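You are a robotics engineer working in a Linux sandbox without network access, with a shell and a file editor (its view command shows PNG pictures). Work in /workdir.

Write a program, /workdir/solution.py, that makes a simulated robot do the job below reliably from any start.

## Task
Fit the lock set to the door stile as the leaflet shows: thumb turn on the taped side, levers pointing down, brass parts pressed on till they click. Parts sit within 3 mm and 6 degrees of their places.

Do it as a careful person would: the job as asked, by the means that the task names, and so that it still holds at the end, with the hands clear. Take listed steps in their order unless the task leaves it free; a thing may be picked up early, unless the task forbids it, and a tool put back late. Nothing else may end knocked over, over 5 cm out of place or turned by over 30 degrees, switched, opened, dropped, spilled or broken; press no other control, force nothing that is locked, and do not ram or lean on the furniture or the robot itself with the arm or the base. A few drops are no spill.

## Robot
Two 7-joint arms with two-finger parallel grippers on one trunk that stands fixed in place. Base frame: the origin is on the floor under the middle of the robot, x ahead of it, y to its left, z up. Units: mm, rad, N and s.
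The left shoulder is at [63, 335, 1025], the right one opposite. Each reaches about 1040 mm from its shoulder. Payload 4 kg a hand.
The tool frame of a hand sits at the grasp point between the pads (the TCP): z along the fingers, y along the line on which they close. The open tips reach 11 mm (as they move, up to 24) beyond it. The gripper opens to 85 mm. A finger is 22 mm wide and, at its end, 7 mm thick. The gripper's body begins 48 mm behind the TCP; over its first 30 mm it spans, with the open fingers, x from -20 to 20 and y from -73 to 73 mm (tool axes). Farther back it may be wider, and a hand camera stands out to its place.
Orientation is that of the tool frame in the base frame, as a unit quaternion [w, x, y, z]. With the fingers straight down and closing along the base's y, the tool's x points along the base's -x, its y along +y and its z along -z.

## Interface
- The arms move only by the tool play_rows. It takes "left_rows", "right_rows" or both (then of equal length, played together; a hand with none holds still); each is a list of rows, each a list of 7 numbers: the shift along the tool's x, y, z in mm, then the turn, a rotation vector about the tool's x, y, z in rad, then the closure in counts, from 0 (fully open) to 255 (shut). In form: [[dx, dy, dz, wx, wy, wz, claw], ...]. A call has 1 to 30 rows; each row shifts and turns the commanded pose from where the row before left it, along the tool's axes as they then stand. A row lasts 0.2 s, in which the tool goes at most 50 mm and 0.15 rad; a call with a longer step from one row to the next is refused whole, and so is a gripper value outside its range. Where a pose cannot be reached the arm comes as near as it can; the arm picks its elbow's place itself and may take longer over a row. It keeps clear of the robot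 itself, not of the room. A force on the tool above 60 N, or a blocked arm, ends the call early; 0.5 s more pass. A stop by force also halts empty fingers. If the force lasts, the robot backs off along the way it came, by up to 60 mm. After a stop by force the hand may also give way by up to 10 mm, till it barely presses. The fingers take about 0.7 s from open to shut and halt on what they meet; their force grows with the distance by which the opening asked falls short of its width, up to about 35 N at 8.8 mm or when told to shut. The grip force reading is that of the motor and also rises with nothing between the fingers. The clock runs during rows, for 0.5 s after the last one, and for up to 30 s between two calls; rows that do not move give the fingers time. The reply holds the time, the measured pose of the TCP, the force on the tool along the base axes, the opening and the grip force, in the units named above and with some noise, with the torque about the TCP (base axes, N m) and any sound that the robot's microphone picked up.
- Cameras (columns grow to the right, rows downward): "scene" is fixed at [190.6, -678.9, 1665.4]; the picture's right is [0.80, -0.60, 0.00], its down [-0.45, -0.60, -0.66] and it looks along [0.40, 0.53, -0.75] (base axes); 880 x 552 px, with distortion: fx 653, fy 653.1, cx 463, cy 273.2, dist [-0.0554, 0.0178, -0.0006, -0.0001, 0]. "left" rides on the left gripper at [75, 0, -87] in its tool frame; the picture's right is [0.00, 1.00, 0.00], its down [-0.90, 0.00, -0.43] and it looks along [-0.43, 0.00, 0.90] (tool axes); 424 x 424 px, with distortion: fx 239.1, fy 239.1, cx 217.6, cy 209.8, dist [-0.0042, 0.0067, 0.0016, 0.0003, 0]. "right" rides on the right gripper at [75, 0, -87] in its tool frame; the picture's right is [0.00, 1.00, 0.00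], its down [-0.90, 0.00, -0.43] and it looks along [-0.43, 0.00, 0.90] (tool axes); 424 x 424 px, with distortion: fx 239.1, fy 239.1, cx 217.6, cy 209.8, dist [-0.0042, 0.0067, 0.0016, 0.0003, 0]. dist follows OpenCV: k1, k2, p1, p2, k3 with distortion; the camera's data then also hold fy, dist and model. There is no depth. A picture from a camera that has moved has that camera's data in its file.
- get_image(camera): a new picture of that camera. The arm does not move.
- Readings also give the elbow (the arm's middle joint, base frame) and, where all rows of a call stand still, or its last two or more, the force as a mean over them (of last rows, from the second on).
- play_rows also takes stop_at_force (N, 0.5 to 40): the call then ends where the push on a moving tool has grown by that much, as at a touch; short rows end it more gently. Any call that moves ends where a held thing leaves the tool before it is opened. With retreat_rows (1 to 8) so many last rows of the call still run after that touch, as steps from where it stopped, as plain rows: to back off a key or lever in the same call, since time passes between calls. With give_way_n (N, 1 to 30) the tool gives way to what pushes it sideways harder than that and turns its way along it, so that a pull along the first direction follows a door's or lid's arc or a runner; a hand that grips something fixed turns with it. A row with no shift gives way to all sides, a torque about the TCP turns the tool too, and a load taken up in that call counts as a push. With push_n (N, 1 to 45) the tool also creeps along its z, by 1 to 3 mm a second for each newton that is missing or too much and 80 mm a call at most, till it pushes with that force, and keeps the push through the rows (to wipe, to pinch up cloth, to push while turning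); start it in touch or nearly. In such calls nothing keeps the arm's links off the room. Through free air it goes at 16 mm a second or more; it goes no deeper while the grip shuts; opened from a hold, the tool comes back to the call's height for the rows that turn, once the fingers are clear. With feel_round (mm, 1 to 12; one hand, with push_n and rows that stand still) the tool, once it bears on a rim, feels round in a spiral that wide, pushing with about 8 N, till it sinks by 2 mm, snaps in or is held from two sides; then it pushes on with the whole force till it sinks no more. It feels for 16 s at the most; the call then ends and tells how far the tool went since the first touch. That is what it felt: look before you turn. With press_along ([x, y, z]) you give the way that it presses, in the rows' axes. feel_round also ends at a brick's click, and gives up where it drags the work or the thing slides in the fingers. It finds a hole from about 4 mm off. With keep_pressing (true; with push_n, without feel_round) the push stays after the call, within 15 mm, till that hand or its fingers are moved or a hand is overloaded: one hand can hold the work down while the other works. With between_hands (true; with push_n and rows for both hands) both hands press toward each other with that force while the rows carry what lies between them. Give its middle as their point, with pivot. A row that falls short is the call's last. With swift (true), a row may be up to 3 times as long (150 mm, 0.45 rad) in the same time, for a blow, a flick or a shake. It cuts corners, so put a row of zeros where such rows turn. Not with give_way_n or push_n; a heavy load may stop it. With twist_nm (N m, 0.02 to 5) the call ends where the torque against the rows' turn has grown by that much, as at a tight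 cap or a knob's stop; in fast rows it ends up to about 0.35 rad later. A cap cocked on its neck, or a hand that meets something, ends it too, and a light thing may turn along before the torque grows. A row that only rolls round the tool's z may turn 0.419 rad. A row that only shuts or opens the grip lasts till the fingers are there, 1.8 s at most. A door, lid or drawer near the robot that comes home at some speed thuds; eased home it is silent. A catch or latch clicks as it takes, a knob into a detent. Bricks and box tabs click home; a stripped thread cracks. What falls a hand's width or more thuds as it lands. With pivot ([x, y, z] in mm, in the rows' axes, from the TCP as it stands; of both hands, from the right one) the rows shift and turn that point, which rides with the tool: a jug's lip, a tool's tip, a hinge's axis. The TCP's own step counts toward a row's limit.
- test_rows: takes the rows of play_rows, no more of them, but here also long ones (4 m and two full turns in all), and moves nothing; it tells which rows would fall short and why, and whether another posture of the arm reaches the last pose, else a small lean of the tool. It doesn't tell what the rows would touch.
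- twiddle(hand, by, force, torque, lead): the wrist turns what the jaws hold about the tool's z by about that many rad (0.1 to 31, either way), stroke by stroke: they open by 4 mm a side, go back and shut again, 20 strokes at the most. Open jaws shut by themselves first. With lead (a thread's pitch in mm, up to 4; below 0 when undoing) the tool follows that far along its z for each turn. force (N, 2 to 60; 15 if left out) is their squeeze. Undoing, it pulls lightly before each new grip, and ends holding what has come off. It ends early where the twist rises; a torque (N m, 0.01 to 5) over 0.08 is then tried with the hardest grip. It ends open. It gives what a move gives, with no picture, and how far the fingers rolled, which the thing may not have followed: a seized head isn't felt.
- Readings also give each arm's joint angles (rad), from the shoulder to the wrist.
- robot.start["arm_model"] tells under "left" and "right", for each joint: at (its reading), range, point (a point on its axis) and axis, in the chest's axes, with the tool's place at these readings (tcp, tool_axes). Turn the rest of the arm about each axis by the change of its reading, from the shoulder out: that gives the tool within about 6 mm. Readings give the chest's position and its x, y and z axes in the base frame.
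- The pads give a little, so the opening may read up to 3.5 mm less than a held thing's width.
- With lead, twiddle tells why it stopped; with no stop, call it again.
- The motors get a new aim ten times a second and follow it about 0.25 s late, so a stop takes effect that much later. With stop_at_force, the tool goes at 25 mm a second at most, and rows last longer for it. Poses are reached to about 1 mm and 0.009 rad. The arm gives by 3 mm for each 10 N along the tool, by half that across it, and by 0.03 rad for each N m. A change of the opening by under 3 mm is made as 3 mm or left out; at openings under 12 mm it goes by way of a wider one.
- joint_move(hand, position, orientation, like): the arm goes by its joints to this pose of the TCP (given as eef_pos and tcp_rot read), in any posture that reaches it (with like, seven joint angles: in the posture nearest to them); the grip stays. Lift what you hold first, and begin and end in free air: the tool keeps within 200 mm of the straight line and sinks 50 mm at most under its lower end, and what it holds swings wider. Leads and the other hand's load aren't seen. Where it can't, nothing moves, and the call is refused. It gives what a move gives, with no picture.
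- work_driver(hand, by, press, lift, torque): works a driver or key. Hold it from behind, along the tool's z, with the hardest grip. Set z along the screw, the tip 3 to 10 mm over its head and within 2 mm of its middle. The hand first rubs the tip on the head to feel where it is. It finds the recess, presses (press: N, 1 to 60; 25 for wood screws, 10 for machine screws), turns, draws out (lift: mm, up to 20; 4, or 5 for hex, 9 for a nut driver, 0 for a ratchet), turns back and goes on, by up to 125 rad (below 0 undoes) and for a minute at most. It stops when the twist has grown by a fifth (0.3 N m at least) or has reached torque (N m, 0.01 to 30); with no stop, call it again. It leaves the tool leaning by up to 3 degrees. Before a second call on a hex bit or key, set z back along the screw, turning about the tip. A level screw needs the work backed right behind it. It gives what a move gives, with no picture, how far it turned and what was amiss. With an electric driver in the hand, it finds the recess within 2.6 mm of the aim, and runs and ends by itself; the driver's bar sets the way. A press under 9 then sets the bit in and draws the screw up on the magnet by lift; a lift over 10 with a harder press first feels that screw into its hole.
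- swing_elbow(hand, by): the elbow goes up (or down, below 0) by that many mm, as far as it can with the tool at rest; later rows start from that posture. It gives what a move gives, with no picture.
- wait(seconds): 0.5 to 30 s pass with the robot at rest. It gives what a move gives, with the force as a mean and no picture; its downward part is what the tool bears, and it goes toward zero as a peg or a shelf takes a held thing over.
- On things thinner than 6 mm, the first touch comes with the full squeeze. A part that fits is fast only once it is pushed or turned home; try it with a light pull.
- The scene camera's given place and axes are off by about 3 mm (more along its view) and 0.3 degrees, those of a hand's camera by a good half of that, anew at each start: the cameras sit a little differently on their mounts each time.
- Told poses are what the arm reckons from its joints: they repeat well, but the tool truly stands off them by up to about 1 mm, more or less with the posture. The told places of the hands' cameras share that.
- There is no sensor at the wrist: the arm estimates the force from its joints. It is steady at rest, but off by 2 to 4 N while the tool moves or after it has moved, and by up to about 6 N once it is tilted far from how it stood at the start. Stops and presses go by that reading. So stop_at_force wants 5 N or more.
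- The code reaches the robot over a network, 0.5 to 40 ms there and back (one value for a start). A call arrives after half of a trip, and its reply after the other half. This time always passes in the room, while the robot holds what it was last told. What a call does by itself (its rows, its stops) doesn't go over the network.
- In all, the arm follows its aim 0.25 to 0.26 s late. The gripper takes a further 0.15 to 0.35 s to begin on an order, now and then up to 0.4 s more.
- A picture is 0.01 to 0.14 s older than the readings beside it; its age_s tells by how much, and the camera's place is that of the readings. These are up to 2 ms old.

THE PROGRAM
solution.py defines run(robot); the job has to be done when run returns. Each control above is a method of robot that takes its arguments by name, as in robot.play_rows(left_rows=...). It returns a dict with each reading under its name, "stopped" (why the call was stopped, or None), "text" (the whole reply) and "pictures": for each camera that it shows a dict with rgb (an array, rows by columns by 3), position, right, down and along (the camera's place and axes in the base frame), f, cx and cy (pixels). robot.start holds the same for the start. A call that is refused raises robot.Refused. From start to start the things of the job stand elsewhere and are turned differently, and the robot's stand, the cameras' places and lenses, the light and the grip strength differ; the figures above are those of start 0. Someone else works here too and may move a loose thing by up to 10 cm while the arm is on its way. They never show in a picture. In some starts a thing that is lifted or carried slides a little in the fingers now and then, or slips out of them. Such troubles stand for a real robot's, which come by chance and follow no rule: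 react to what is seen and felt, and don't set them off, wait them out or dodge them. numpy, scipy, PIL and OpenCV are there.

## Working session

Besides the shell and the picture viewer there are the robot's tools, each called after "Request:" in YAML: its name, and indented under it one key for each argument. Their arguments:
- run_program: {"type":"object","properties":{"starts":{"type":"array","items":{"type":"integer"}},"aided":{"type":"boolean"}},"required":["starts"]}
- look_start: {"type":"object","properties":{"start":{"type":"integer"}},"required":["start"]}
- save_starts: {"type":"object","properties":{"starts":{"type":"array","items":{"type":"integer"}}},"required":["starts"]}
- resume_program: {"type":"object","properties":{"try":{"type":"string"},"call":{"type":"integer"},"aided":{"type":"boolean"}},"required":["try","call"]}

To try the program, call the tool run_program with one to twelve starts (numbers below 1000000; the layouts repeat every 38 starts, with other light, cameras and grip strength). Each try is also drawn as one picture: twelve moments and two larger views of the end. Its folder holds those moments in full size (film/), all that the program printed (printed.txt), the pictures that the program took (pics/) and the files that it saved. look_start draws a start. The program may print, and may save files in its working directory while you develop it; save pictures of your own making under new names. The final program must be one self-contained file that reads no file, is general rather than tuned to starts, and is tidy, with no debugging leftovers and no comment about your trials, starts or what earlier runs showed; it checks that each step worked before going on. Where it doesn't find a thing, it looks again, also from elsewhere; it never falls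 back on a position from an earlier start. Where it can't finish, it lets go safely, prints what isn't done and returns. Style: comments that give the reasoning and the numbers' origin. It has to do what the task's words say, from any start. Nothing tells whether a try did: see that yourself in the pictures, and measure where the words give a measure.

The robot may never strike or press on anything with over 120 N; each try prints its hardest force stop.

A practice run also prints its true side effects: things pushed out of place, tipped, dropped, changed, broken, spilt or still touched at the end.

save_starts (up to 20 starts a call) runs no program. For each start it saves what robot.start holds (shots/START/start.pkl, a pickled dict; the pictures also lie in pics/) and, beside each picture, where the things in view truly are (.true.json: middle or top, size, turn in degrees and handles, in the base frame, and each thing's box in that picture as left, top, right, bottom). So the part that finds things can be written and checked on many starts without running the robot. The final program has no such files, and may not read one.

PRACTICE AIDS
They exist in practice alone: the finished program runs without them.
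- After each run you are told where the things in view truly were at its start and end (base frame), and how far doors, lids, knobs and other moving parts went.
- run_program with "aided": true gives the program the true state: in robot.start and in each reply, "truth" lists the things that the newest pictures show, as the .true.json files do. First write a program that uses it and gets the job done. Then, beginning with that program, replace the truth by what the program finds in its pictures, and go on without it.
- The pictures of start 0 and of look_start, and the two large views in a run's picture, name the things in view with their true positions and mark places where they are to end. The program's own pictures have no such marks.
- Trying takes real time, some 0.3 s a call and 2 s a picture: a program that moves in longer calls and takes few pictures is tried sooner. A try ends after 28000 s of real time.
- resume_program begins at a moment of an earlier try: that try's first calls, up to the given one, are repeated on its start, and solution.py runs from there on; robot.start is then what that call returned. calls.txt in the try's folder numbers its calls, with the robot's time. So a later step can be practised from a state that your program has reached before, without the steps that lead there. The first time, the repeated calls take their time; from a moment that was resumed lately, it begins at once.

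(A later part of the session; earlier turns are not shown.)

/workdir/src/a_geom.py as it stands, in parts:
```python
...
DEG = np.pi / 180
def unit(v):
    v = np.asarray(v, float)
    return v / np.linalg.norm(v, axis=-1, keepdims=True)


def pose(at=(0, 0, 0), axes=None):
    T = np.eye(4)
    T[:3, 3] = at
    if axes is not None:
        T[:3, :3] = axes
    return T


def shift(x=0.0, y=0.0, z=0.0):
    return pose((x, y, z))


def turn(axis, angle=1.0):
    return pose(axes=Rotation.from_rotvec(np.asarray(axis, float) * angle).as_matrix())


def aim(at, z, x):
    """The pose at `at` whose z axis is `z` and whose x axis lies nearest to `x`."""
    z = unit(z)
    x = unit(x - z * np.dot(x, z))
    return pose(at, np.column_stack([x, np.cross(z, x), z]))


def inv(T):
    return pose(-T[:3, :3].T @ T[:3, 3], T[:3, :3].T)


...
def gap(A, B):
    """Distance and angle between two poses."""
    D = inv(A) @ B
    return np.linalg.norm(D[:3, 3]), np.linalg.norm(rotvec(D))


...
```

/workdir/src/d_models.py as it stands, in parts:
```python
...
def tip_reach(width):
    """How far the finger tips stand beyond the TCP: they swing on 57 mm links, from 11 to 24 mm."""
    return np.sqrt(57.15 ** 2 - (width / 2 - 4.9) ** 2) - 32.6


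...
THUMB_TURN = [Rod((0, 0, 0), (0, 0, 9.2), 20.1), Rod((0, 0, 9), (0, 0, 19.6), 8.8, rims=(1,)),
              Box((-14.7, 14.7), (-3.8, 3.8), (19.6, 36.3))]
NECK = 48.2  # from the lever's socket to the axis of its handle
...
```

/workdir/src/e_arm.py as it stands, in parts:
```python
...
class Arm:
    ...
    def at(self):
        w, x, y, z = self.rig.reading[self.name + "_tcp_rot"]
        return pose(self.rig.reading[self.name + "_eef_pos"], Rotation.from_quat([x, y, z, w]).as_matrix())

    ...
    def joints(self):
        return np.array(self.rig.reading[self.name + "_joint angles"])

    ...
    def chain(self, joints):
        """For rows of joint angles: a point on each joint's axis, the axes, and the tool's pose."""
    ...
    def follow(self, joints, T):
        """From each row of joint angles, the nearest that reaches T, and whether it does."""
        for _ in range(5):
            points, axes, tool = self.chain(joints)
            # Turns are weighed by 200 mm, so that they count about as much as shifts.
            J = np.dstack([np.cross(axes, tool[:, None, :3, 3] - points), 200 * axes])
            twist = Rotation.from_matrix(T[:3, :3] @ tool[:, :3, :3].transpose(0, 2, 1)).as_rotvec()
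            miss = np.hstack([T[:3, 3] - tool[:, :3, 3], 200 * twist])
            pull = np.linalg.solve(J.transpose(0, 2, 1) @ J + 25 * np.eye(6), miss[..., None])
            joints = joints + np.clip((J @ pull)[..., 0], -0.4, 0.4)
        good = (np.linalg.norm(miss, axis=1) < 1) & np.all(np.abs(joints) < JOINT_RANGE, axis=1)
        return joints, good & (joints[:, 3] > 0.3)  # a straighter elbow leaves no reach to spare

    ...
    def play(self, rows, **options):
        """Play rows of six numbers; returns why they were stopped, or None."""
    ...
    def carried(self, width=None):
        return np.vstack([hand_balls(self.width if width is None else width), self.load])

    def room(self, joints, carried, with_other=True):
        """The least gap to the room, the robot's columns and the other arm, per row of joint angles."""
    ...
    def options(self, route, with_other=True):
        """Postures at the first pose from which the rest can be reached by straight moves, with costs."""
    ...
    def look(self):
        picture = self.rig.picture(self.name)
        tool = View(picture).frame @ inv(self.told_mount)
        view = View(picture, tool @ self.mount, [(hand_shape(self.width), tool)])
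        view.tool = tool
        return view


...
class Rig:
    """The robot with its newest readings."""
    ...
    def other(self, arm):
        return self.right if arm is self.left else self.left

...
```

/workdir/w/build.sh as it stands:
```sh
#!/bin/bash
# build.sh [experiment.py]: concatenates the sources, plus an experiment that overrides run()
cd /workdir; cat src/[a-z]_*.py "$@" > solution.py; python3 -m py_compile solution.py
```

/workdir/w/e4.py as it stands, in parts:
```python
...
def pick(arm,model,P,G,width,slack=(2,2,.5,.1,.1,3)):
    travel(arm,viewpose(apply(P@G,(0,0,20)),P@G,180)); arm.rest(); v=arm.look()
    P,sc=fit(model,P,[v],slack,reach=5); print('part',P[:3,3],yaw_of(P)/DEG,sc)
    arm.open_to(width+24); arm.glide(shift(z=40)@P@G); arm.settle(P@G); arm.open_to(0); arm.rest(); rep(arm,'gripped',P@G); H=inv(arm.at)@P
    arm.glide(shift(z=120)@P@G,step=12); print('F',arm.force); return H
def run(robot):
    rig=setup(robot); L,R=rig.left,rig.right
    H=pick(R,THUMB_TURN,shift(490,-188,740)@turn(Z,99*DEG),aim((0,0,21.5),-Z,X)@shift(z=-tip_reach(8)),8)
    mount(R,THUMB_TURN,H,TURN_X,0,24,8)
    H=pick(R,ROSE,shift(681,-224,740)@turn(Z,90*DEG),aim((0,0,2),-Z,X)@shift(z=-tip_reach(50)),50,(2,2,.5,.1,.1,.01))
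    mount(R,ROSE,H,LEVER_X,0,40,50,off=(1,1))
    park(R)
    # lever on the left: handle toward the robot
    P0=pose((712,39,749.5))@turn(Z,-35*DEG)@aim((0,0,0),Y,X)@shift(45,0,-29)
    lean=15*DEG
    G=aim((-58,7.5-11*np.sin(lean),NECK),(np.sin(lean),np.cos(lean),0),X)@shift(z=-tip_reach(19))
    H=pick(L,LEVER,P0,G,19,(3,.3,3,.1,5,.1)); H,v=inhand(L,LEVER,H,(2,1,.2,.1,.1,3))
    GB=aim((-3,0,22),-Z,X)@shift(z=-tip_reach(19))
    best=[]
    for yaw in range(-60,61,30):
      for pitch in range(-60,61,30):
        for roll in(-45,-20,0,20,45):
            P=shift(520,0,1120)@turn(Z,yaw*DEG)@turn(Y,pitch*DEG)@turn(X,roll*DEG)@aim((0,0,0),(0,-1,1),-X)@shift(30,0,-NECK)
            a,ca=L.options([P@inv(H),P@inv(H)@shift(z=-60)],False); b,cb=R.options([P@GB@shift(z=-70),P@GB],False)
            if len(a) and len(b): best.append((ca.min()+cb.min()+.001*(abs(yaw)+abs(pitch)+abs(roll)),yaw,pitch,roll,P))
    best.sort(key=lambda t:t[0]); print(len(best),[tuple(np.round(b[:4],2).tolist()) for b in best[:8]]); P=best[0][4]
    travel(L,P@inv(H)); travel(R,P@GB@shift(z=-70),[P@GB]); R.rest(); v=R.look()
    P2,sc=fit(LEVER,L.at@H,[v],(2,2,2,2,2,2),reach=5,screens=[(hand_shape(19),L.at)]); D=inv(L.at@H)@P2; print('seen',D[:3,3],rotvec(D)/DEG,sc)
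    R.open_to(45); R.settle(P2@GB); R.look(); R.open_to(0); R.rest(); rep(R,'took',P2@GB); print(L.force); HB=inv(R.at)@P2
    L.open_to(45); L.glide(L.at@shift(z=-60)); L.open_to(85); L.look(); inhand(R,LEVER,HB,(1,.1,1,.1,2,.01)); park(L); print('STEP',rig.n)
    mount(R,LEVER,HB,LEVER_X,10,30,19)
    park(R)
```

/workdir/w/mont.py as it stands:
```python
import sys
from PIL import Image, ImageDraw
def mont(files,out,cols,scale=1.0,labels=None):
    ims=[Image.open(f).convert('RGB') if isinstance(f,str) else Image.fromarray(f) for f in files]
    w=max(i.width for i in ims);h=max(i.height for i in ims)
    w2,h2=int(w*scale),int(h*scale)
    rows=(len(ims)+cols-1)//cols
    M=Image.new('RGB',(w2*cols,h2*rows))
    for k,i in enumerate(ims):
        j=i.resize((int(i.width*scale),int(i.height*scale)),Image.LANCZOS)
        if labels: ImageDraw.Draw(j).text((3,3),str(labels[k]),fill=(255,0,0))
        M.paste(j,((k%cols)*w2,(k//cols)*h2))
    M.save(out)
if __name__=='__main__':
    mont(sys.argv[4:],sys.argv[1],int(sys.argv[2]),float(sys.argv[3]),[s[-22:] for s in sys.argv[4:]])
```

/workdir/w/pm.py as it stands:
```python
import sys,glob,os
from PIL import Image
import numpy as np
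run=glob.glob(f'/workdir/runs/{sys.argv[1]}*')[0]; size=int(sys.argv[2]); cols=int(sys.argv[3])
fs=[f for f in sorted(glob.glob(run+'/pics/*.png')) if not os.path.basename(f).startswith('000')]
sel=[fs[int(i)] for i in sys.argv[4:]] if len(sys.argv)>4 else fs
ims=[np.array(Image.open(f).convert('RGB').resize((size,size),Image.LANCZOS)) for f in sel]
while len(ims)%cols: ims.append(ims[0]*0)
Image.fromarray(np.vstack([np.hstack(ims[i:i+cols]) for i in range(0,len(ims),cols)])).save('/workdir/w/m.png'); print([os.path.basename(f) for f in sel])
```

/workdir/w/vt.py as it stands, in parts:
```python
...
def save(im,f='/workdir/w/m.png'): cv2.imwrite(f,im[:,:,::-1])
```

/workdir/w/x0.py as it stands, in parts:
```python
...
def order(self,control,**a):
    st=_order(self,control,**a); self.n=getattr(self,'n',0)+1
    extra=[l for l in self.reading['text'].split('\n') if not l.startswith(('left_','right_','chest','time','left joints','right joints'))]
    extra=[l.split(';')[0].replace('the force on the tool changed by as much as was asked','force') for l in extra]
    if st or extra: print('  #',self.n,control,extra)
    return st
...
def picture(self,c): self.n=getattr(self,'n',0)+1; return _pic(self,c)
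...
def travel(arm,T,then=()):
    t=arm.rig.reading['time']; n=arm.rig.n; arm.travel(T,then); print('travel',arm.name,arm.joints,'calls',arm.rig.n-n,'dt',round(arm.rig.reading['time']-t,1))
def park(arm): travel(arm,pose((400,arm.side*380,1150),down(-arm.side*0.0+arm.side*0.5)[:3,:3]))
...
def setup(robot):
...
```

```bash
cd /workdir; grep -v travel runs/014_start0/printed.txt | head -52| cut -c1-190
```

```text
part [ 491.19 -187.42  740.55] 100.01886546829186 0.5580436434591927
gripped off [-0.16 -0.13 -0.11] [-0.15 -0.34 -0.12] F [ 0.87  1.37 -0.8 ] w 7.9 n 16
F [ 0.7  0.7 -0.9]
inhand [ 0.87 -0.01  0.23] [ 0.02 -0.72  0.  ] 0.45
stile [671.34 -99.9  920.04] [ 0.09  0.08 -0.05] 0.6215547938875984
pre [-1.04 -0.   24.32] [ 0.21  0.06 -0.16] F [-0.01  3.01 -6.3 ] w 7.9 n 32
  # 33 play_rows ['stopped in row 9 (right hand): force']
touch [-0.67  0.41  8.22] [ 0.21 -0.05 -0.04] F [-0.31  3.5  -6.  ] w 7.9 n 33
  # 34 play_rows ['the right tool went since the first touch: [-0.7, 5.9, 1.3]', 'stopped in row 3 (right hand): it sank and bears again, or is held from two sides']
felt [1.27 0.84 2.53] [-0.13 -0.74 -0.15] F [ 0.89  2.41 -4.6 ] w 7.9 n 34
press 10 [1.43 0.31 2.13] [-0.42 -0.68 -0.09] F [ 1.6   7.79 10.1 ] w 7.9 n 35
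  # 36 play_rows ['heard: snap']
press 15 [1.79 0.66 1.13] [-0.36 -0.51 -0.15] F [ 0.61 10.29 13.81] w 7.9 n 36
{'stopped': None, 'time': 390.5, 'heard': 'snap', 'pictures': {}}
pull [1.83 0.72 1.03] [-0.42 -0.57 -0.09] F [0.3  7.69 7.41] w 7.9 n 37
pull [1.83 0.62 1.03] [-0.53 -0.57 -0.09] F [0.2 5.3 2.5] w 7.9 n 38
pull [1.83 0.62 1.03] [-0.53 -0.57 -0.09] F [ 1.19  3.   -2.2 ] w 7.9 n 39
pull [1.83 0.81 1.03] [-0.3  -0.68 -0.09] F [ 2.88  2.11 -8.7 ] w 7.9 n 40
placed [-0.81 -0.29 -0.24] [-0.26 -1.11 -1.01] 0.5475322687455827
STEP 45
part [ 682.22 -223.36  741.07] 89.99999976389496 0.6839343230686981
gripped off [-2.74  0.28 -0.53] [ 0.24 -0.06 -0.  ] F [-26.2    0.5   -7.59] w 48.7 n 62
  # 63 play_rows ['stops so far: 1', 'stopped in row 10 (right hand): the arm was blocked (hand on something outside)']
F [ 1.6 -2.9  0.2]
  # 64 joint_move ['stops so far: 1']
  # 65 joint_move ['stops so far: 1']
  # 66 play_rows ['stops so far: 1']
inhand [-0.32 -0.08  0.1 ] [ 0.    1.04 -0.  ] 0.54
stile [ 671.45 -100.11  919.71] [ 0.08  0.11 -0.18] 0.5633167781500629
  # 68 play_rows ['stops so far: 1']
  # 69 play_rows ['stops so far: 1']
  # 70 play_rows ['stops so far: 1']
  # 71 play_rows ['stops so far: 1']
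  # 72 play_rows ['stops so far: 1']
  # 73 play_rows ['stops so far: 1']
  # 74 play_rows ['stops so far: 1']
  # 75 play_rows ['stops so far: 1']
  # 76 play_rows ['stops so far: 1']
  # 77 play_rows ['stops so far: 1']
pre [ 0.13 -0.25 40.43] [-0.   -0.15 -0.18] F [-0.51  2.32 -5.49] w 48.7 n 78
  # 79 play_rows ['stops so far: 1', 'stopped in row 15 (right hand): force']
touch [0.28 0.02 2.23] [ 0.11 -0.15 -0.18] F [ 0.89  3.62 -5.19] w 48.7 n 79
  # 80 play_rows ['stops so far: 1']
press 10 [ 0.22 -0.16  1.13] [-0.12 -0.27 -0.06] F [2.19 9.57 9.83] w 48.7 n 80
  # 81 play_rows ['stops so far: 1']
press 15 [ 0.26 -0.22 -1.06] [-0.   -0.38 -0.18] F [ 2.3  11.86 15.13] w 48.7 n 81
  # 82 play_rows ['stops so far: 1']
press 20 [-0.11 -0.48 -1.57] [-0.17 -0.21 -0.12] F [ 2.1  12.54 20.14] w 48.7 n 82
  # 83 play_rows ['stops so far: 1']
press 25 [-0.15 -0.44 -1.58] [-0.06 -0.09 -0.12] F [ 2.31 15.22 25.84] w 48.7 n 83
  # 84 play_rows ['heard: snap', 'stops so far: 1']
press 30 [-0.22 -0.36 -1.8 ] [-0.12  0.31 -0.06] F [ 2.91 15.71 29.25] w 48.7 n 84
```

```bash
cd /workdir; grep -v "stops so far: 1'\]$" runs/014_start0/printed.txt | tail -n +36 | head -24| cut -c1-190; python3 -c "
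from PIL import Image
im=Image.open('runs/014_start0/film.png'); print(im.size); im.resize((im.size[0]*2//3,im.size[1]*2//3),Image.LANCZOS).save('w/m.png')"; ls runs/014_start0/film
```

```text
press 20 [-0.11 -0.48 -1.57] [-0.17 -0.21 -0.12] F [ 2.1  12.54 20.14] w 48.7 n 82
press 25 [-0.15 -0.44 -1.58] [-0.06 -0.09 -0.12] F [ 2.31 15.22 25.84] w 48.7 n 83
press 30 [-0.22 -0.36 -1.8 ] [-0.12  0.31 -0.06] F [ 2.91 15.71 29.25] w 48.7 n 84
{'stopped': None, 'time': 449.0, 'heard': 'snap', 'stops so far': 1, 'pictures': {}}
pull [-0.19 -0.28 -1.8 ] [-0.17  0.48 -0.12] F [ 2.81 11.94 22.53] w 48.7 n 85
pull [-0.16 -0.26 -1.8 ] [-0.12  0.42 -0.06] F [ 2.6  11.55 17.63] w 48.7 n 86
pull [-0.16 -0.26 -1.8 ] [-0.12  0.42 -0.06] F [ 2.5   8.77 11.92] w 48.7 n 87
pull [-0.14 -0.28 -1.8 ] [-0.18  0.37 -0.01] F [2.39 5.69 4.11] w 48.7 n 88
placed [ 1.06 -0.94  2.71] [0.13 0.79 0.01] 0.6170310370152434
STEP 93
travel right [-1.18  0.26 -1.34  1.43  0.25  1.65  2.51] calls 1 dt 4.6
travel left [ 0.16  0.97 -0.41  1.15  0.37  0.83  0.03] calls 1 dt 7.9
part [732.81  -9.29 749.13] -34.34078576637522 0.6586820235158437
gripped off [-0.6   0.06  0.52] [ 0.04  0.14 -0.17] F [1.67 1.5  2.42] w 18.7 n 110
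F [ 3.  -1.2 -3.9]
inhand [ 1.2   1.1  -0.01] [-0.01  0.    0.73] 0.83
38 [(0.02, 0.0, 0.0, -20.0), (0.03, 0.0, -30.0, 0.0), (0.05, 0.0, -30.0, -20.0), (0.05, 0.0, -30.0, 20.0), (0.06, 30.0, -30.0, 0.0), (0.08, 0.0, -30.0, -45.0), (0.08, 30.0, -30.0, -20.0), (0
Traceback (most recent call last):
  File "solution.py", line 617, in swing_to
    stopped = self.rig.order("joint_move", hand=self.name, position=T[:3, 3].tolist(),
  File "solution.py", line 748, in order
    st=_order(self,control,**a); self.n=getattr(self,'n',0)+1
  File "solution.py", line 737, in order
(1280, 1000)
00_190s.png
01_212s.png
02_224s.png
03_250s.png
04_267s.png
05_297s.png
06_314s.png
07_359s.png
08_379s.png
09_422s.png
10_444s.png
11_493s.png
```

View /workdir/w/m.png

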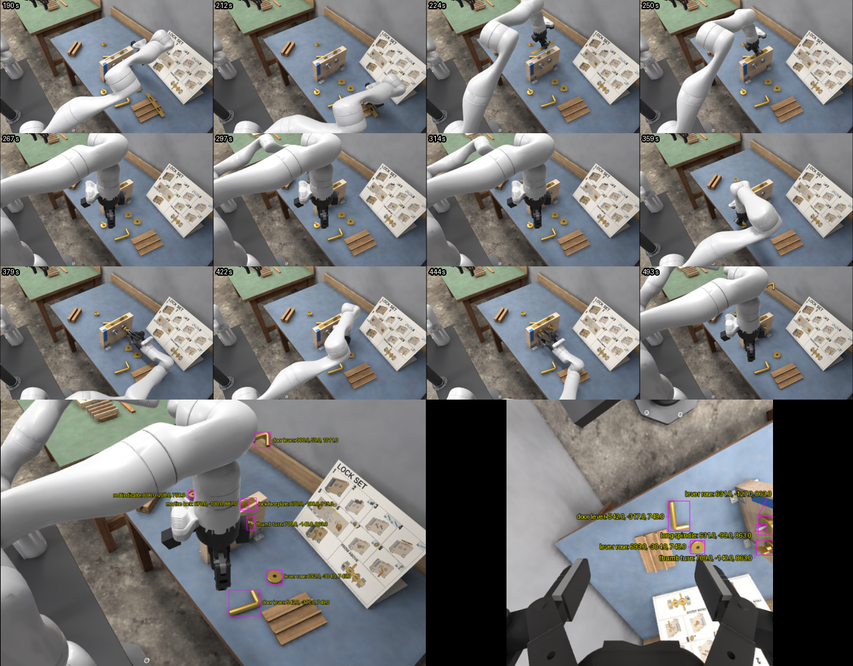

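```bash
cd /workdir/w; cat >> dev.py <<'EOF'
class Fake:
    class Refused(Exception): pass
    def __init__(s,st=0): s.start=pickle.load(open(f'/workdir/shots/{st}/start.pkl','rb'))
def setj(arm,q):
    T=arm.chain(q)[2][0]; r=arm.rig.reading; x,y,z,w=Rotation.from_matrix(T[:3,:3]).as_quat()
    r[arm.name+'_joint angles']=list(q); r[arm.name+'_eef_pos']=list(T[:3,3]); r[arm.name+'_tcp_rot']=[w,x,y,z]; arm.aimed=T
EOF
cat > t.py <<'EOF'
from dev import *
rig=Rig(Fake()); L,R=rig.arms
setj(R,np.array([-1.18,0.26,-1.34,1.43,0.25,1.65,2.51]))
P0=pose((732.8,-9.3,749.1))@turn(Z,-34.3*DEG)@aim((0,0,0),Y,X); lean=15*DEG
G=aim((-58,7.5-11*np.sin(lean),NECK),(np.sin(lean),np.cos(lean),0),X)@shift(z=-tip_reach(19)); H=inv(G)
q=np.array([[0.16,0.97,-0.41,1.15,0.37,0.83,0.03]])
for k in range(3): q,ok=L.follow(q,shift(z=120)@P0@G)
print(q,ok); q=q[0]
P=shift(520,0,1120)@turn(X,-20*DEG)@aim((0,0,0),(0,-1,1),-X)@shift(30,0,-NECK)
a,c=L.options([P@inv(H)]); i=np.argsort(c+.15*np.abs(a-q).sum(1))[:3]; print(a[i],c[i])
for s in np.linspace(0,1,9): j=q+s*(a[i[0]]-q); T=L.chain(j)[2][0]; print(j,T[:3,3],T[:3,2])
print(L.model['range'] if 'range' in L.model else L.model.keys())
EOF
python3 t.py
```

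```text
[[ 0.18  0.92 -0.43  1.02  0.34  1.    0.04]] [ True]
[[-0.16  0.76 -0.48  1.13  2.32 -1.46  0.11]
 [ 0.07  0.71  0.    1.15  2.04 -1.64  0.23]
 [-0.42  1.18 -1.59  1.12  0.17  1.25  2.66]] [0.   0.01 0.06]
[ 0.18  0.92 -0.43  1.02  0.34  1.    0.04] [706.84  66.76 887.98] [ 0.21 -0.15 -0.97]
[ 0.14  0.9  -0.44  1.04  0.59  0.69  0.05] [814.    88.92 941.59] [ 0.55 -0.15 -0.82]
[ 0.09  0.88 -0.44  1.05  0.84  0.38  0.06] [ 886.34   89.02 1023.  ] [ 0.78 -0.22 -0.59]
[ 0.05  0.86 -0.45  1.06  1.08  0.08  0.07] [ 913.59   64.9  1108.95] [ 0.87 -0.37 -0.34]
[ 0.01  0.84 -0.46  1.08  1.33 -0.23  0.08] [ 894.54   24.18 1176.43] [ 0.8  -0.58 -0.15]
[-0.03  0.82 -0.46  1.09  1.58 -0.54  0.08] [ 836.11  -17.64 1209.7 ] [ 0.62 -0.78 -0.07]
[-0.07  0.8  -0.47  1.11  1.82 -0.85  0.09] [ 750.63  -41.88 1204.96] [ 0.35 -0.93 -0.11]
[-0.12  0.78 -0.48  1.12  2.07 -1.16  0.1 ] [ 652.36  -32.75 1171.39] [ 0.04 -0.97 -0.24]
[-0.16  0.76 -0.48  1.13  2.32 -1.46  0.11] [ 554.31   17.11 1127.98] [-0.26 -0.88 -0.41]
[[-3.05433, 3.05433], [-2.19911, 2.19911], [-3.05433, 3.05433], [0.03491, 2.53073], [-3.05433, 3.05433], [-2.04204, 2.04204], [-3.05433, 3.05433]]
```

```bash
cd /workdir; cat > w/e5.py <<'EOF'
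def run(robot):
    rig=setup(robot); L,R=rig.left,rig.right; rng=np.random.default_rng(1); log=[]
    for arm in(L,R):
        park(rig.other(arm)); n=0
        while n<70:
            z=unit([rng.uniform(-.3,1),-arm.side*rng.uniform(-.4,1.2),-rng.uniform(0,1)])
            T=aim((rng.uniform(350,850),arm.side*rng.uniform(-100,600),rng.uniform(980,1200)),z,rng.normal(size=3))
            g,c=arm.options([T]); g=g[g[:,5]>.3] if len(g) else g
            if not len(g): continue
            g=g[rng.integers(len(g))]; q0=arm.joints
            path=np.linspace(q0,g,30)
            if arm.room(path,arm.carried()).min()<30: continue
            n+=1; x,y,z,w=Rotation.from_matrix(T[:3,:3]).as_quat().tolist(); t=rig.reading['time']
            try: rig.order('joint_move',hand=arm.name,position=T[:3,3].tolist(),orientation=[w,x,y,z],like=g.tolist()); ok=True
            except robot.Refused as e: ok=str(e)
            log.append((arm.name,q0,g,arm.joints,ok,arm.chain(path)[2],rig.reading['time']-t,gap(T,arm.at)))
            arm.aimed=arm.at
    pickle.dump(log,open('log.pkl','wb'))
EOF
w/build.sh w/x0.py w/e5.py
```

```text
(no output)
```

Request:
run_program:
  starts: [0]

```text
start 0: the program ran to its end; ended at 1267 s after 142 calls; force stops 0; side effects: none; picture: runs/015_start0/film.png
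truly, at the start (base frame, mm): mortise lock middle [538.0, 296.0, 799.0], turned -54.0 degrees; long spindle middle [635.0, -457.0, 764.0], turned -99.0 degrees; short spindle middle [576.0, -448.0, 763.0], turned -99.0 degrees; lock faceplate middle [694.0, -467.0, 761.0], turned -9.0 degrees; lever rose middle [681.0, -224.0, 745.0], turned -168.0 degrees; lever rose middle [693.0, -304.0, 745.0], turned -77.0 degrees; red indicator middle [774.0, 208.0, 750.0], turned -22.0 degrees; thumb turn middle [490.0, -188.0, 758.0], turned 99.0 degrees; door lever middle [712.0, 39.0, 749.0], turned 145.0 degrees; door lever middle [542.0, -317.0, 749.0], turned 162.0 degrees
truly, at the end (base frame, mm): mortise lock middle [538.0, 296.0, 799.0], turned -54.0 degrees; long spindle middle [635.0, -457.0, 764.0], turned -99.0 degrees; short spindle middle [576.0, -448.0, 763.0], turned -99.0 degrees; lock faceplate middle [694.0, -467.0, 761.0], turned -9.0 degrees; lever rose middle [681.0, -224.0, 745.0], turned -168.0 degrees; lever rose middle [693.0, -304.0, 745.0], turned -77.0 degrees; red indicator middle [774.0, 208.0, 750.0], turned -22.0 degrees; thumb turn middle [490.0, -188.0, 758.0], turned 99.0 degrees; door lever middle [712.0, 39.0, 749.0], turned 145.0 degrees; door lever middle [542.0, -317.0, 749.0], turned 162.0 degrees; lock holder middle [538.0, 296.0, 760.0], turned -54.0 degrees
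travel right [-1.17  0.26 -1.33  1.43  0.25  1.65  2.51] calls 1 dt 4.6
travel left [ 1.76 -0.25  1.62  1.48  0.25  1.65  2.53] calls 1 dt 12.8
```

```bash
cd /workdir/w; cat > t.py <<'EOF'
from dev import *
log=pickle.load(open(glob.glob('/workdir/runs/015*/log.pkl')[0],'rb'))
rows=[]
for name,q0,g,q1,ok,path,dt,gp in log:
    p=path[:,:3,3]; w=unit(p[-1]-p[0]); t=np.clip((p-p[0])@w,0,np.linalg.norm(p[-1]-p[0])); stray=np.linalg.norm(p-p[0]-t[:,None]*w,axis=1).max(); sink=min(p[0,2],p[-1,2])-p[:,2].min()
    s2=np.linalg.norm(p-np.linspace(p[0],p[-1],30),axis=1).max()
    rows.append((stray,s2,sink,ok,np.abs(q1-g).max(),np.abs(g-q0).max(),dt,gp[0],name))
print(len(rows))
for r in sorted(rows):
    if r[3] is not True or r[4]>.05 or r[0]>170: print(f'{r[0]:.0f} {r[1]:.0f} sink {r[2]:.0f} {str(r[3])[:22]} dq {r[4]:.2f} span {r[5]:.1f} dt {r[6]:.1f} gap {r[7]:.1f} {r[8]}')
print(np.percentile([r[4] for r in rows if r[3] is True],[50,90]))
EOF
python3 t.py
```

```text
140
12 18 sink 0 True dq 0.07 span 3.5 dt 10.7 gap 0.7 right
15 16 sink 0 True dq 0.06 span 1.0 dt 3.6 gap 0.4 left
17 25 sink 0 True dq 0.07 span 2.6 dt 8.2 gap 0.7 right
17 28 sink 8 True dq 0.06 span 2.5 dt 7.8 gap 0.4 right
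21 84 sink 0 True dq 0.09 span 1.5 dt 5.0 gap 0.2 right
28 30 sink 0 True dq 0.07 span 0.7 dt 2.8 gap 0.2 left
30 31 sink 17 True dq 0.10 span 4.2 dt 12.7 gap 0.3 right
33 67 sink 5 True dq 0.06 span 1.7 dt 5.6 gap 0.3 right
41 41 sink 0 True dq 0.08 span 2.0 dt 6.5 gap 0.5 right
42 51 sink 0 True dq 0.08 span 4.3 dt 12.9 gap 0.5 left
45 57 sink 5 True dq 0.07 span 3.7 dt 11.3 gap 0.5 right
55 61 sink 0 True dq 0.05 span 4.3 dt 12.9 gap 0.4 right
56 117 sink 41 True dq 0.07 span 2.9 dt 9.0 gap 0.8 left
63 63 sink 0 True dq 0.11 span 1.0 dt 3.3 gap 0.7 left
78 113 sink 24 True dq 0.06 span 1.2 dt 4.0 gap 0.5 right
82 97 sink 74 it found no way there; dq 2.11 span 2.1 dt 0.0 gap 79.1 right
84 130 sink 69 True dq 0.06 span 5.0 dt 15.1 gap 0.6 left
87 93 sink 1 True dq 0.08 span 3.7 dt 11.3 gap 0.7 left
93 143 sink 79 True dq 0.08 span 4.0 dt 12.3 gap 0.4 right
94 132 sink 83 True dq 0.09 span 1.9 dt 5.3 gap 0.3 right
96 115 sink 0 True dq 0.05 span 1.6 dt 5.4 gap 0.4 right
96 97 sink 59 True dq 0.07 span 3.1 dt 8.7 gap 0.5 right
99 101 sink 92 True dq 0.07 span 1.9 dt 5.7 gap 0.3 right
111 133 sink 65 True dq 0.06 span 2.9 dt 9.2 gap 0.1 right
111 114 sink 0 True dq 0.08 span 5.0 dt 15.0 gap 0.3 left
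112 200 sink 99 True dq 0.11 span 3.4 dt 9.8 gap 0.7 right
119 123 sink 0 True dq 0.07 span 2.1 dt 6.8 gap 0.5 left
120 162 sink 50 True dq 0.08 span 3.9 dt 11.9 gap 0.3 left
123 152 sink 91 it found no way there; dq 3.43 span 3.4 dt 0.0 gap 149.8 left
128 128 sink 22 True dq 0.06 span 2.7 dt 8.5 gap 0.3 left
129 144 sink 82 True dq 0.06 span 1.9 dt 6.0 gap 0.5 left
129 214 sink 115 True dq 0.06 span 4.4 dt 13.3 gap 0.2 left
133 184 sink 0 True dq 0.07 span 2.9 dt 7.9 gap 0.3 left
133 190 sink 110 True dq 0.06 span 3.9 dt 12.0 gap 0.1 left
142 299 sink 52 True dq 0.12 span 3.6 dt 10.8 gap 0.5 left
152 201 sink 0 True dq 0.08 span 2.1 dt 6.8 gap 0.5 right
167 253 sink 88 True dq 0.07 span 4.5 dt 13.7 gap 0.3 left
170 173 sink 0 True dq 0.04 span 3.3 dt 10.3 gap 0.5 right
177 193 sink 161 True dq 0.01 span 3.3 dt 10.5 gap 0.6 left
177 179 sink 168 True dq 0.04 span 3.9 dt 12.0 gap 0.4 right
178 178 sink 68 True dq 0.02 span 3.6 dt 9.9 gap 0.7 right
179 247 sink 5 True dq 0.07 span 3.1 dt 9.5 gap 0.4 left
185 192 sink 0 True dq 0.05 span 2.3 dt 7.3 gap 0.5 right
186 205 sink 0 True dq 0.03 span 1.5 dt 4.6 gap 0.6 right
188 191 sink 0 True dq 0.07 span 3.4 dt 10.4 gap 0.4 left
189 212 sink 183 True dq 0.16 span 2.5 dt 9.0 gap 0.2 left
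196 215 sink 0 True dq 0.02 span 2.7 dt 7.6 gap 0.4 right
198 206 sink 190 True dq 0.07 span 3.0 dt 8.1 gap 0.6 right
199 204 sink 156 True dq 0.08 span 4.7 dt 14.3 gap 0.5 left
200 207 sink 20 True dq 0.10 span 3.7 dt 10.0 gap 0.2 left
212 229 sink 0 True dq 0.03 span 3.8 dt 11.6 gap 0.5 left
217 218 sink 153 True dq 0.02 span 2.5 dt 7.2 gap 0.3 right
218 220 sink 0 True dq 0.03 span 1.8 dt 5.1 gap 0.4 left
222 243 sink 185 True dq 0.08 span 3.6 dt 9.6 gap 0.3 left
233 248 sink 213 True dq 0.01 span 3.6 dt 11.0 gap 0.7 right
233 235 sink 0 True dq 0.02 span 2.0 dt 6.6 gap 0.6 left
237 326 sink 159 True dq 0.02 span 2.7 dt 8.5 gap 0.8 left
238 240 sink 130 True dq 0.06 span 2.1 dt 6.9 gap 0.8 right
238 263 sink 72 True dq 0.08 span 4.3 dt 12.8 gap 0.1 left
241 325 sink 167 True dq 0.09 span 3.1 dt 9.6 gap 0.3 right
246 267 sink 182 True dq 0.09 span 2.6 dt 8.3 gap 0.6 right
246 247 sink 0 True dq 0.02 span 3.1 dt 9.6 gap 0.2 right
258 265 sink 0 it found no way there; dq 2.34 span 2.3 dt 0.0 gap 206.3 left
261 261 sink 0 True dq 0.06 span 3.6 dt 9.7 gap 0.5 left
266 299 sink 70 True dq 0.08 span 3.2 dt 9.9 gap 0.6 left
269 269 sink 87 True dq 0.01 span 5.7 dt 17.1 gap 0.5 left
274 274 sink 264 True dq 0.09 span 3.4 dt 10.8 gap 0.6 left
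274 275 sink 218 True dq 0.00 span 3.0 dt 9.6 gap 0.4 left
275 283 sink 0 True dq 0.05 span 5.1 dt 15.3 gap 0.5 left
284 284 sink 0 True dq 0.03 span 3.7 dt 11.3 gap 0.4 right
290 387 sink 160 True dq 0.01 span 3.7 dt 11.5 gap 0.5 left
296 343 sink 81 True dq 0.05 span 3.5 dt 10.9 gap 0.3 left
298 365 sink 42 True dq 0.09 span 3.5 dt 10.7 gap 0.4 right
304 308 sink 222 True dq 0.07 span 3.1 dt 12.1 gap 0.6 right
314 392 sink 114 True dq 0.04 span 4.1 dt 12.9 gap 0.7 left
316 376 sink 3 True dq 0.08 span 3.8 dt 12.7 gap 0.5 left
326 366 sink 0 True dq 0.05 span 4.7 dt 14.1 gap 0.1 right
327 349 sink 287 True dq 0.07 span 3.6 dt 10.8 gap 0.4 left
332 333 sink 123 True dq 0.02 span 4.4 dt 15.4 gap 0.6 right
337 341 sink 0 True dq 0.04 span 1.8 dt 6.0 gap 0.6 left
347 357 sink 282 True dq 0.02 span 2.9 dt 10.2 gap 0.6 left
364 415 sink 278 True dq 0.06 span 4.6 dt 15.0 gap 0.2 left
367 421 sink 0 True dq 0.04 span 3.3 dt 8.9 gap 0.5 left
412 414 sink 0 True dq 0.01 span 2.9 dt 9.1 gap 0.5 right
469 471 sink 0 True dq 0.09 span 3.8 dt 11.5 gap 0.6 right
479 531 sink 40 True dq 0.04 span 4.3 dt 14.8 gap 0.4 left
532 562 sink 0 True dq 0.08 span 3.1 dt 10.4 gap 0.5 right
577 584 sink 0 True dq 0.14 span 4.2 dt 11.8 gap 0.4 left
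599 599 sink 0 True dq 0.03 span 3.0 dt 10.5 gap 0.5 right
[0.04 0.08]
```

```bash
cd /workdir; cat > w/e6.py <<'EOF'
import time
def run(robot):
    t0=time.time(); rig=setup(robot); L,R=rig.left,rig.right
    def tm(tag,f):
        t=time.time(); s=rig.reading['time']; f(); print(tag,round(time.time()-t,2),'sim',round(rig.reading['time']-s,1))
    print('begin',t0%1000, os.cpu_count())
    tm('park',lambda:park(R))
    tm('short',lambda:R.travel(shift(x=50)@R.at))
    tm('short',lambda:R.travel(shift(x=50)@R.at))
    tm('long',lambda:R.travel(R.at@turn(Z,2.5) if R.joints[6]>0 else R.at@turn(Z,-2.5)))
    tm('rows30',lambda:R.play([[2,0,0,0,0,0]]*30))
    tm('rows1',lambda:R.play([[-2,0,0,0,0,0]]*1))
    tm('rows1',lambda:R.play([[-2,0,0,0,0,0]]*1))
    tm('pic',lambda:R.look()); tm('pic',lambda:R.look()); tm('scene',lambda:rig.picture('scene'))
    tm('test',lambda:print(robot.test_rows(right_rows=[[100,0,0,0,0,1,0],[900,0,0,0,0,0,0]])['text']))
    print('end',time.time()%1000)
EOF
w/build.sh w/x0.py w/e6.py
```

```text
(no output)
```

Request:
run_program:
  starts: [0,38,76,114]

```text
start 0: the program ran to its end; ended at 24 s after 11 calls; force stops 0; side effects: none; picture: runs/016_start0/film.png
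truly, at the start (base frame, mm): mortise lock middle [538.0, 296.0, 799.0], turned -54.0 degrees; long spindle middle [635.0, -457.0, 764.0], turned -99.0 degrees; short spindle middle [576.0, -448.0, 763.0], turned -99.0 degrees; lock faceplate middle [694.0, -467.0, 761.0], turned -9.0 degrees; lever rose middle [681.0, -224.0, 745.0], turned -168.0 degrees; lever rose middle [693.0, -304.0, 745.0], turned -77.0 degrees; red indicator middle [774.0, 208.0, 750.0], turned -22.0 degrees; thumb turn middle [490.0, -188.0, 758.0], turned 99.0 degrees; door lever middle [712.0, 39.0, 749.0], turned 145.0 degrees; door lever middle [542.0, -317.0, 749.0], turned 162.0 degrees
truly, at the end (base frame, mm): mortise lock middle [538.0, 296.0, 799.0], turned -54.0 degrees; long spindle middle [635.0, -457.0, 764.0], turned -99.0 degrees; short spindle middle [576.0, -448.0, 763.0], turned -99.0 degrees; lock faceplate middle [694.0, -467.0, 761.0], turned -9.0 degrees; lever rose middle [681.0, -224.0, 745.0], turned -168.0 degrees; lever rose middle [693.0, -304.0, 745.0], turned -77.0 degrees; red indicator middle [774.0, 208.0, 750.0], turned -22.0 degrees; thumb turn middle [490.0, -188.0, 758.0], turned 99.0 degrees; door lever middle [712.0, 39.0, 749.0], turned 145.0 degrees; door lever middle [542.0, -317.0, 749.0], turned 162.0 degrees; parts rest middle [640.0, -458.0, 750.0], turned -99.0 degrees
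begin 97.38541078567505 2
travel right [-1.16  0.26 -1.32  1.43  0.25  1.65  2.51] calls 1 dt 4.7
park 3.12 sim 4.7
short 1.22 sim 1.7
short 2.14 sim 1.4
long 6.99 sim 8.0
rows30 6.19 sim 6.5
rows1 1.72 sim 0.7
rows1 0.73 sim 0.8
pic 1.08 sim 0.0
pic 0.79 sim 0.0
scene 1.57 sim 0.0
right hand would fall short: row 1, 2 (row 1: joint 6 at its end (1 is at the shoulder); short by 9.0 mm and 0.07 rad; no clear posture reaches the last pose from here)
test 1.15 sim 0.0
end 124.89689064025879

start 38: the program ran to its end; ended at 21 s after 11 calls; force stops 0; side effects: none; picture: runs/016_start38/film.png
truly, at the start (base frame, mm): mortise lock middle [538.0, 296.0, 799.0], turned -54.0 degrees; long spindle middle [635.0, -457.0, 764.0], turned -99.0 degrees; short spindle middle [576.0, -448.0, 763.0], turned -99.0 degrees; lock faceplate middle [694.0, -467.0, 761.0], turned -9.0 degrees; lever rose middle [681.0, -224.0, 745.0], turned -168.0 degrees; lever rose middle [693.0, -304.0, 745.0], turned -77.0 degrees; red indicator middle [774.0, 208.0, 750.0], turned -22.0 degrees; thumb turn middle [490.0, -188.0, 758.0], turned 99.0 degrees; door lever middle [712.0, 38.0, 749.0], turned 145.0 degrees; door lever middle [542.0, -318.0, 749.0], turned 162.0 degrees
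truly, at the end (base frame, mm): mortise lock middle [538.0, 296.0, 799.0], turned -54.0 degrees; long spindle middle [635.0, -457.0, 764.0], turned -99.0 degrees; short spindle middle [576.0, -448.0, 763.0], turned -99.0 degrees; lock faceplate middle [694.0, -467.0, 761.0], turned -9.0 degrees; lever rose middle [681.0, -224.0, 745.0], turned -168.0 degrees; lever rose middle [693.0, -304.0, 745.0], turned -77.0 degrees; red indicator middle [774.0, 208.0, 750.0], turned -22.0 degrees; thumb turn middle [490.0, -188.0, 758.0], turned 99.0 degrees; door lever middle [712.0, 38.0, 749.0], turned 145.0 degrees; door lever middle [542.0, -318.0, 749.0], turned 162.0 degrees; parts rest middle [640.0, -458.0, 750.0], turned -99.0 degrees
begin 96.47230362892151 2
travel right [-1.17  0.26 -1.33  1.42  0.26  1.65  2.5 ] calls 1 dt 2.4
park 1.53 sim 2.4
short 1.6 sim 1.7
short 1.39 sim 1.4
long 5.93 sim 7.9
rows30 5.51 sim 6.5
rows1 1.76 sim 0.7
rows1 0.53 sim 0.7
pic 0.86 sim 0.0
pic 0.72 sim 0.0
scene 1.4 sim 0.0
right hand would fall short: row 1, 2 (row 1: joint 6 at its end (1 is at the shoulder); short by 10.0 mm and 0.087 rad; no clear posture reaches the last pose from here)
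test 0.86 sim 0.0
end 119.47151613235474

start 76: the program ran to its end; ended at 23 s after 11 calls; force stops 0; side effects: none; picture: runs/016_start76/film.png
truly, at the start (base frame, mm): mortise lock middle [538.0, 296.0, 799.0], turned -54.0 degrees; long spindle middle [635.0, -457.0, 764.0], turned -99.0 degrees; short spindle middle [576.0, -448.0, 763.0], turned -99.0 degrees; lock faceplate middle [694.0, -467.0, 761.0], turned -9.0 degrees; lever rose middle [681.0, -224.0, 745.0], turned -168.0 degrees; lever rose middle [693.0, -304.0, 745.0], turned -77.0 degrees; red indicator middle [774.0, 208.0, 750.0], turned -22.0 degrees; thumb turn middle [490.0, -188.0, 758.0], turned 99.0 degrees; door lever middle [712.0, 39.0, 749.0], turned 145.0 degrees; door lever middle [542.0, -317.0, 749.0], turned 162.0 degrees; lock holder middle [538.0, 296.0, 760.0], turned -54.0 degrees
truly, at the end (base frame, mm): mortise lock middle [538.0, 296.0, 799.0], turned -54.0 degrees; long spindle middle [635.0, -457.0, 764.0], turned -99.0 degrees; short spindle middle [576.0, -448.0, 763.0], turned -99.0 degrees; lock faceplate middle [694.0, -467.0, 761.0], turned -9.0 degrees; lever rose middle [681.0, -224.0, 745.0], turned -168.0 degrees; lever rose middle [693.0, -304.0, 745.0], turned -77.0 degrees; red indicator middle [774.0, 208.0, 750.0], turned -22.0 degrees; thumb turn middle [490.0, -188.0, 758.0], turned 99.0 degrees; door lever middle [712.0, 39.0, 749.0], turned 145.0 degrees; door lever middle [542.0, -317.0, 749.0], turned 162.0 degrees; lock holder middle [538.0, 296.0, 760.0], turned -54.0 degrees; parts rest middle [640.0, -458.0, 750.0], turned -99.0 degrees
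begin 97.42190718650818 2
travel right [-1.16  0.26 -1.32  1.43  0.25  1.65  2.51] calls 1 dt 3.8
park 3.51 sim 3.8
short 1.71 sim 1.7
short 1.78 sim 1.3
long 5.33 sim 7.9
rows30 6.2 sim 6.5
rows1 1.63 sim 0.7
rows1 0.78 sim 0.7
pic 1.24 sim 0.0
pic 0.81 sim 0.0
scene 1.47 sim 0.0
right hand would fall short: row 1, 2 (row 1: joint 6 at its end (1 is at the shoulder); short by 10.0 mm and 0.087 rad; no clear posture reaches the last pose from here)
test 0.87 sim 0.0
end 123.51278042793274

start 114: the program ran to its end; ended at 23 s after 11 calls; force stops 0; side effects: none; picture: runs/016_start114/film.png
truly, at the start (base frame, mm): mortise lock middle [538.0, 296.0, 799.0], turned -54.0 degrees; long spindle middle [635.0, -457.0, 764.0], turned -99.0 degrees; short spindle middle [576.0, -448.0, 763.0], turned -99.0 degrees; lock faceplate middle [694.0, -467.0, 761.0], turned -9.0 degrees; lever rose middle [681.0, -224.0, 745.0], turned -168.0 degrees; lever rose middle [693.0, -304.0, 745.0], turned -77.0 degrees; red indicator middle [774.0, 208.0, 750.0], turned -22.0 degrees; thumb turn middle [490.0, -188.0, 758.0], turned 99.0 degrees; door lever middle [712.0, 39.0, 749.0], turned 145.0 degrees; door lever middle [542.0, -317.0, 749.0], turned 162.0 degrees
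truly, at the end (base frame, mm): mortise lock middle [538.0, 296.0, 799.0], turned -54.0 degrees; long spindle middle [635.0, -457.0, 764.0], turned -99.0 degrees; short spindle middle [576.0, -448.0, 763.0], turned -99.0 degrees; lock faceplate middle [694.0, -467.0, 761.0], turned -9.0 degrees; lever rose middle [681.0, -224.0, 745.0], turned -168.0 degrees; lever rose middle [693.0, -304.0, 745.0], turned -77.0 degrees; red indicator middle [774.0, 208.0, 750.0], turned -22.0 degrees; thumb turn middle [490.0, -188.0, 758.0], turned 99.0 degrees; door lever middle [712.0, 39.0, 749.0], turned 145.0 degrees; door lever middle [542.0, -317.0, 749.0], turned 162.0 degrees; parts rest middle [640.0, -458.0, 750.0], turned -99.0 degrees
begin 98.30635595321655 2
travel right [-1.18  0.26 -1.34  1.43  0.25  1.65  2.52] calls 1 dt 3.8
park 3.04 sim 3.8
short 1.23 sim 1.6
short 2.1 sim 1.4
long 5.15 sim 7.9
rows30 6.29 sim 6.5
rows1 1.64 sim 0.7
rows1 0.65 sim 0.7
pic 1.2 sim 0.0
pic 0.83 sim 0.0
scene 1.52 sim 0.0
right hand would fall short: row 1, 2 (row 1: joint 6 at its end (1 is at the shoulder); short by 6.0 mm and 0.052 rad; no clear posture reaches the last pose from here)
test 0.84 sim 0.0
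end 123.3217236995697
```

```bash
cd /workdir; for d in runs/01[6-9]*; do grep -E "^(begin|end)" $d/printed.txt | tr '\n' ' '; echo; done
```

```text
begin 97.38541078567505 2 end 124.89689064025879 
begin 98.30635595321655 2 end 123.3217236995697 
begin 96.47230362892151 2 end 119.47151613235474 
begin 97.42190718650818 2 end 123.51278042793274 
```

```bash
cd /workdir; python3 - <<'EOF'
s=open('src/e_arm.py').read()
s=s.replace("return joints, good & (joints[:, 3] > 0.3)  # a straighter elbow leaves no reach to spare",
"return joints, good & (joints[:, 3] > 0.3) & (joints[:, 5] > 0.2)")
open('src/e_arm.py','w').write(s)
s=open('w/x0.py').read()
s=s.replace("'right joints'))]","'right joints','stops so far'))]")
open('w/x0.py','w').write(s)
s=open('w/e4.py').read()
a=s.index("    H=pick(R,THUMB_TURN"); b=s.index("    park(R)\n    # lever")
open('w/e4b.py','w').write(s[:a]+s[b:])
EOF
w/build.sh w/x0.py w/e4b.py
```

```text
(no output)
```

Request:
resume_program:
  try: "014_start0"
  call: 346

```text
start 0: the program ran to its end; ended at 554 s after 63 calls; force stops 0; side effects: none; picture: runs/017_start0/film.png
truly, at the start (base frame, mm): mortise lock middle [538.0, 296.0, 799.0], turned -54.0 degrees; long spindle middle [635.0, -457.0, 764.0], turned -99.0 degrees; short spindle middle [576.0, -448.0, 763.0], turned -99.0 degrees; lock faceplate middle [694.0, -467.0, 761.0], turned -9.0 degrees; lever rose middle [681.0, -224.0, 745.0], turned -168.0 degrees; lever rose middle [693.0, -304.0, 745.0], turned -77.0 degrees; red indicator middle [774.0, 208.0, 750.0], turned -22.0 degrees; thumb turn middle [490.0, -188.0, 758.0], turned 99.0 degrees; door lever middle [712.0, 39.0, 749.0], turned 145.0 degrees; door lever middle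 [542.0, -317.0, 749.0], turned 162.0 degrees
truly, at the end (base frame, mm): mortise lock middle [670.0, -100.0, 887.0], turned -90.0 degrees; long spindle middle [631.0, -81.0, 862.0], turned -90.0 degrees; short spindle middle [709.0, -98.0, 863.0], turned -90.0 degrees; lock faceplate middle [670.0, -100.0, 919.0], turned -90.0 degrees; lever rose middle [648.0, -228.0, 745.0], turned 160.0 degrees; lever rose middle [693.0, -304.0, 745.0], turned -77.0 degrees; red indicator middle [696.0, 208.0, 750.0], turned 179.0 degrees; thumb turn middle [760.0, -217.0, 753.0], turned -177.0 degrees; door lever middle [630.0, -160.0, 818.0], turned 180.0 degrees; door lever middle [542.0, -317.0, 749.0], turned 162.0 degrees; lock holder middle [538.0, 297.0, 760.0], turned -54.0 degrees
travel right [-1.18  0.26 -1.34  1.43  0.26  1.65  2.51] calls 1 dt 5.1
travel left [ 0.17  0.97 -0.41  1.15  0.37  0.83  0.03] calls 1 dt 7.9
part [732.97  -9.43 749.11] -34.153435527527826 0.6351853392584011
gripped off [ 0.1   0.43 -0.24] [-0.04  0.02 -0.03] F [1.15 1.2  2.59] w 18.7 n 9
F [ 1.9 -1.9 -2.8]
inhand [ 1.09  3.63 -0.27] [-0.01 -0.03  3.18] 0.79
39 [(0.03, 0.0, -30.0, 0.0), (0.05, 0.0, -30.0, -20.0), (0.05, 0.0, -30.0, 20.0), (0.06, 30.0, -30.0, 0.0), (0.08, 0.0, -30.0, -45.0), (0.08, 30.0, -30.0, -20.0), (0.08, 30.0, -30.0, 20.0), (0.09, 30.0, -60.0, 0.0)]
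travel left [-0.39  0.95 -1.74  1.24  0.67  1.23  2.49] calls 1 dt 8.9
travel right [-0.87  0.73 -1.87  1.86  0.7   0.63  2.25] calls 2 dt 4.4
seen [-2.56  1.5  -1.34] [-0.55 -0.64  0.34] 0.42742498732840356
took off [-0.36  0.2  -0.77] [ 0.08 -0.01  0.09] F [0.91 5.8  0.2 ] w 19.2 n 30
[ 5.3 -2.3 -5.4]
inhand [ 0.72  0.08 -0.69] [-0.03 -0.57 -0.  ] 0.21
travel left [-1.17  0.26 -1.33  1.43  0.26  1.65  2.51] calls 1 dt 2.6
STEP 37
travel right [-0.82  1.75 -1.29  0.99 -0.07  1.38  1.91] calls 1 dt 3.6
inhand [ 0.86  0.07 -1.06] [-0.04 -0.9  -0.  ] 0.26
stile [671.27 -99.8  919.6 ] [ 0.03  0.08 -0.19] 0.6325586499606903
pre [-0.18 -0.19 29.81] [-0.28 -0.19  0.29] F [-0.71  2.72 -6.29] w 19.2 n 51
  # 52 play_rows ['stopped in row 12 (right hand): force']
touch [-1.09  0.    1.71] [-0.28 -0.19  0.29] F [-0.11  4.02 -5.89] w 19.2 n 52
press 10 [-1.1  -0.39 -0.28] [-0.74 -0.31  0.18] F [-0.61  9.56 10.63] w 18.7 n 53
  # 54 play_rows ['heard: snap']
press 15 [-1.29  0.71 -1.38] [-0.62 -0.19  0.18] F [-0.31 12.85 14.74] w 18.7 n 54
{'stopped': None, 'time': 540.9, 'heard': 'snap', 'pictures': {}}
pull [-1.35  0.75 -1.48] [-0.57 -0.25  0.01] F [-0.51  9.78  7.03] w 18.7 n 55
pull [-1.3   0.8  -1.47] [-0.51 -0.31 -0.05] F [-0.61  7.49  1.72] w 18.7 n 56
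pull [-1.35  0.75 -1.38] [-0.57 -0.25  0.01] F [-0.91  4.81 -3.78] w 18.7 n 57
placed [-0.09 -0.26 -0.2 ] [-0.18 -0.4  -1.92] 0.510356098976419
STEP 62
travel right [-1.18  0.26 -1.34  1.43  0.25  1.65  2.51] calls 1 dt 4.5
```

```bash
cd /workdir; head -14 runs/017_start0/printed.txt | cut -c1-190; python3 w/pm.py 017 330 4 -7 -6 -5 -4 -3 -2 -1
```

```text
travel right [-1.18  0.26 -1.34  1.43  0.26  1.65  2.51] calls 1 dt 5.1
travel left [ 0.17  0.97 -0.41  1.15  0.37  0.83  0.03] calls 1 dt 7.9
part [732.97  -9.43 749.11] -34.153435527527826 0.6351853392584011
gripped off [ 0.1   0.43 -0.24] [-0.04  0.02 -0.03] F [1.15 1.2  2.59] w 18.7 n 9
F [ 1.9 -1.9 -2.8]
inhand [ 1.09  3.63 -0.27] [-0.01 -0.03  3.18] 0.79
39 [(0.03, 0.0, -30.0, 0.0), (0.05, 0.0, -30.0, -20.0), (0.05, 0.0, -30.0, 20.0), (0.06, 30.0, -30.0, 0.0), (0.08, 0.0, -30.0, -45.0), (0.08, 30.0, -30.0, -20.0), (0.08, 30.0, -30.0, 20.0), 
travel left [-0.39  0.95 -1.74  1.24  0.67  1.23  2.49] calls 1 dt 8.9
travel right [-0.87  0.73 -1.87  1.86  0.7   0.63  2.25] calls 2 dt 4.4
seen [-2.56  1.5  -1.34] [-0.55 -0.64  0.34] 0.42742498732840356
took off [-0.36  0.2  -0.77] [ 0.08 -0.01  0.09] F [0.91 5.8  0.2 ] w 19.2 n 30
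[ 5.3 -2.3 -5.4]
inhand [ 0.72  0.08 -0.69] [-0.03 -0.57 -0.  ] 0.21
travel left [-1.17  0.26 -1.33  1.43  0.26  1.65  2.51] calls 1 dt 2.6
['414_right.png', '426_right.png', '432_left.png', '434_right.png', '438_right.png', '449_right.png', '461_right.png']
```

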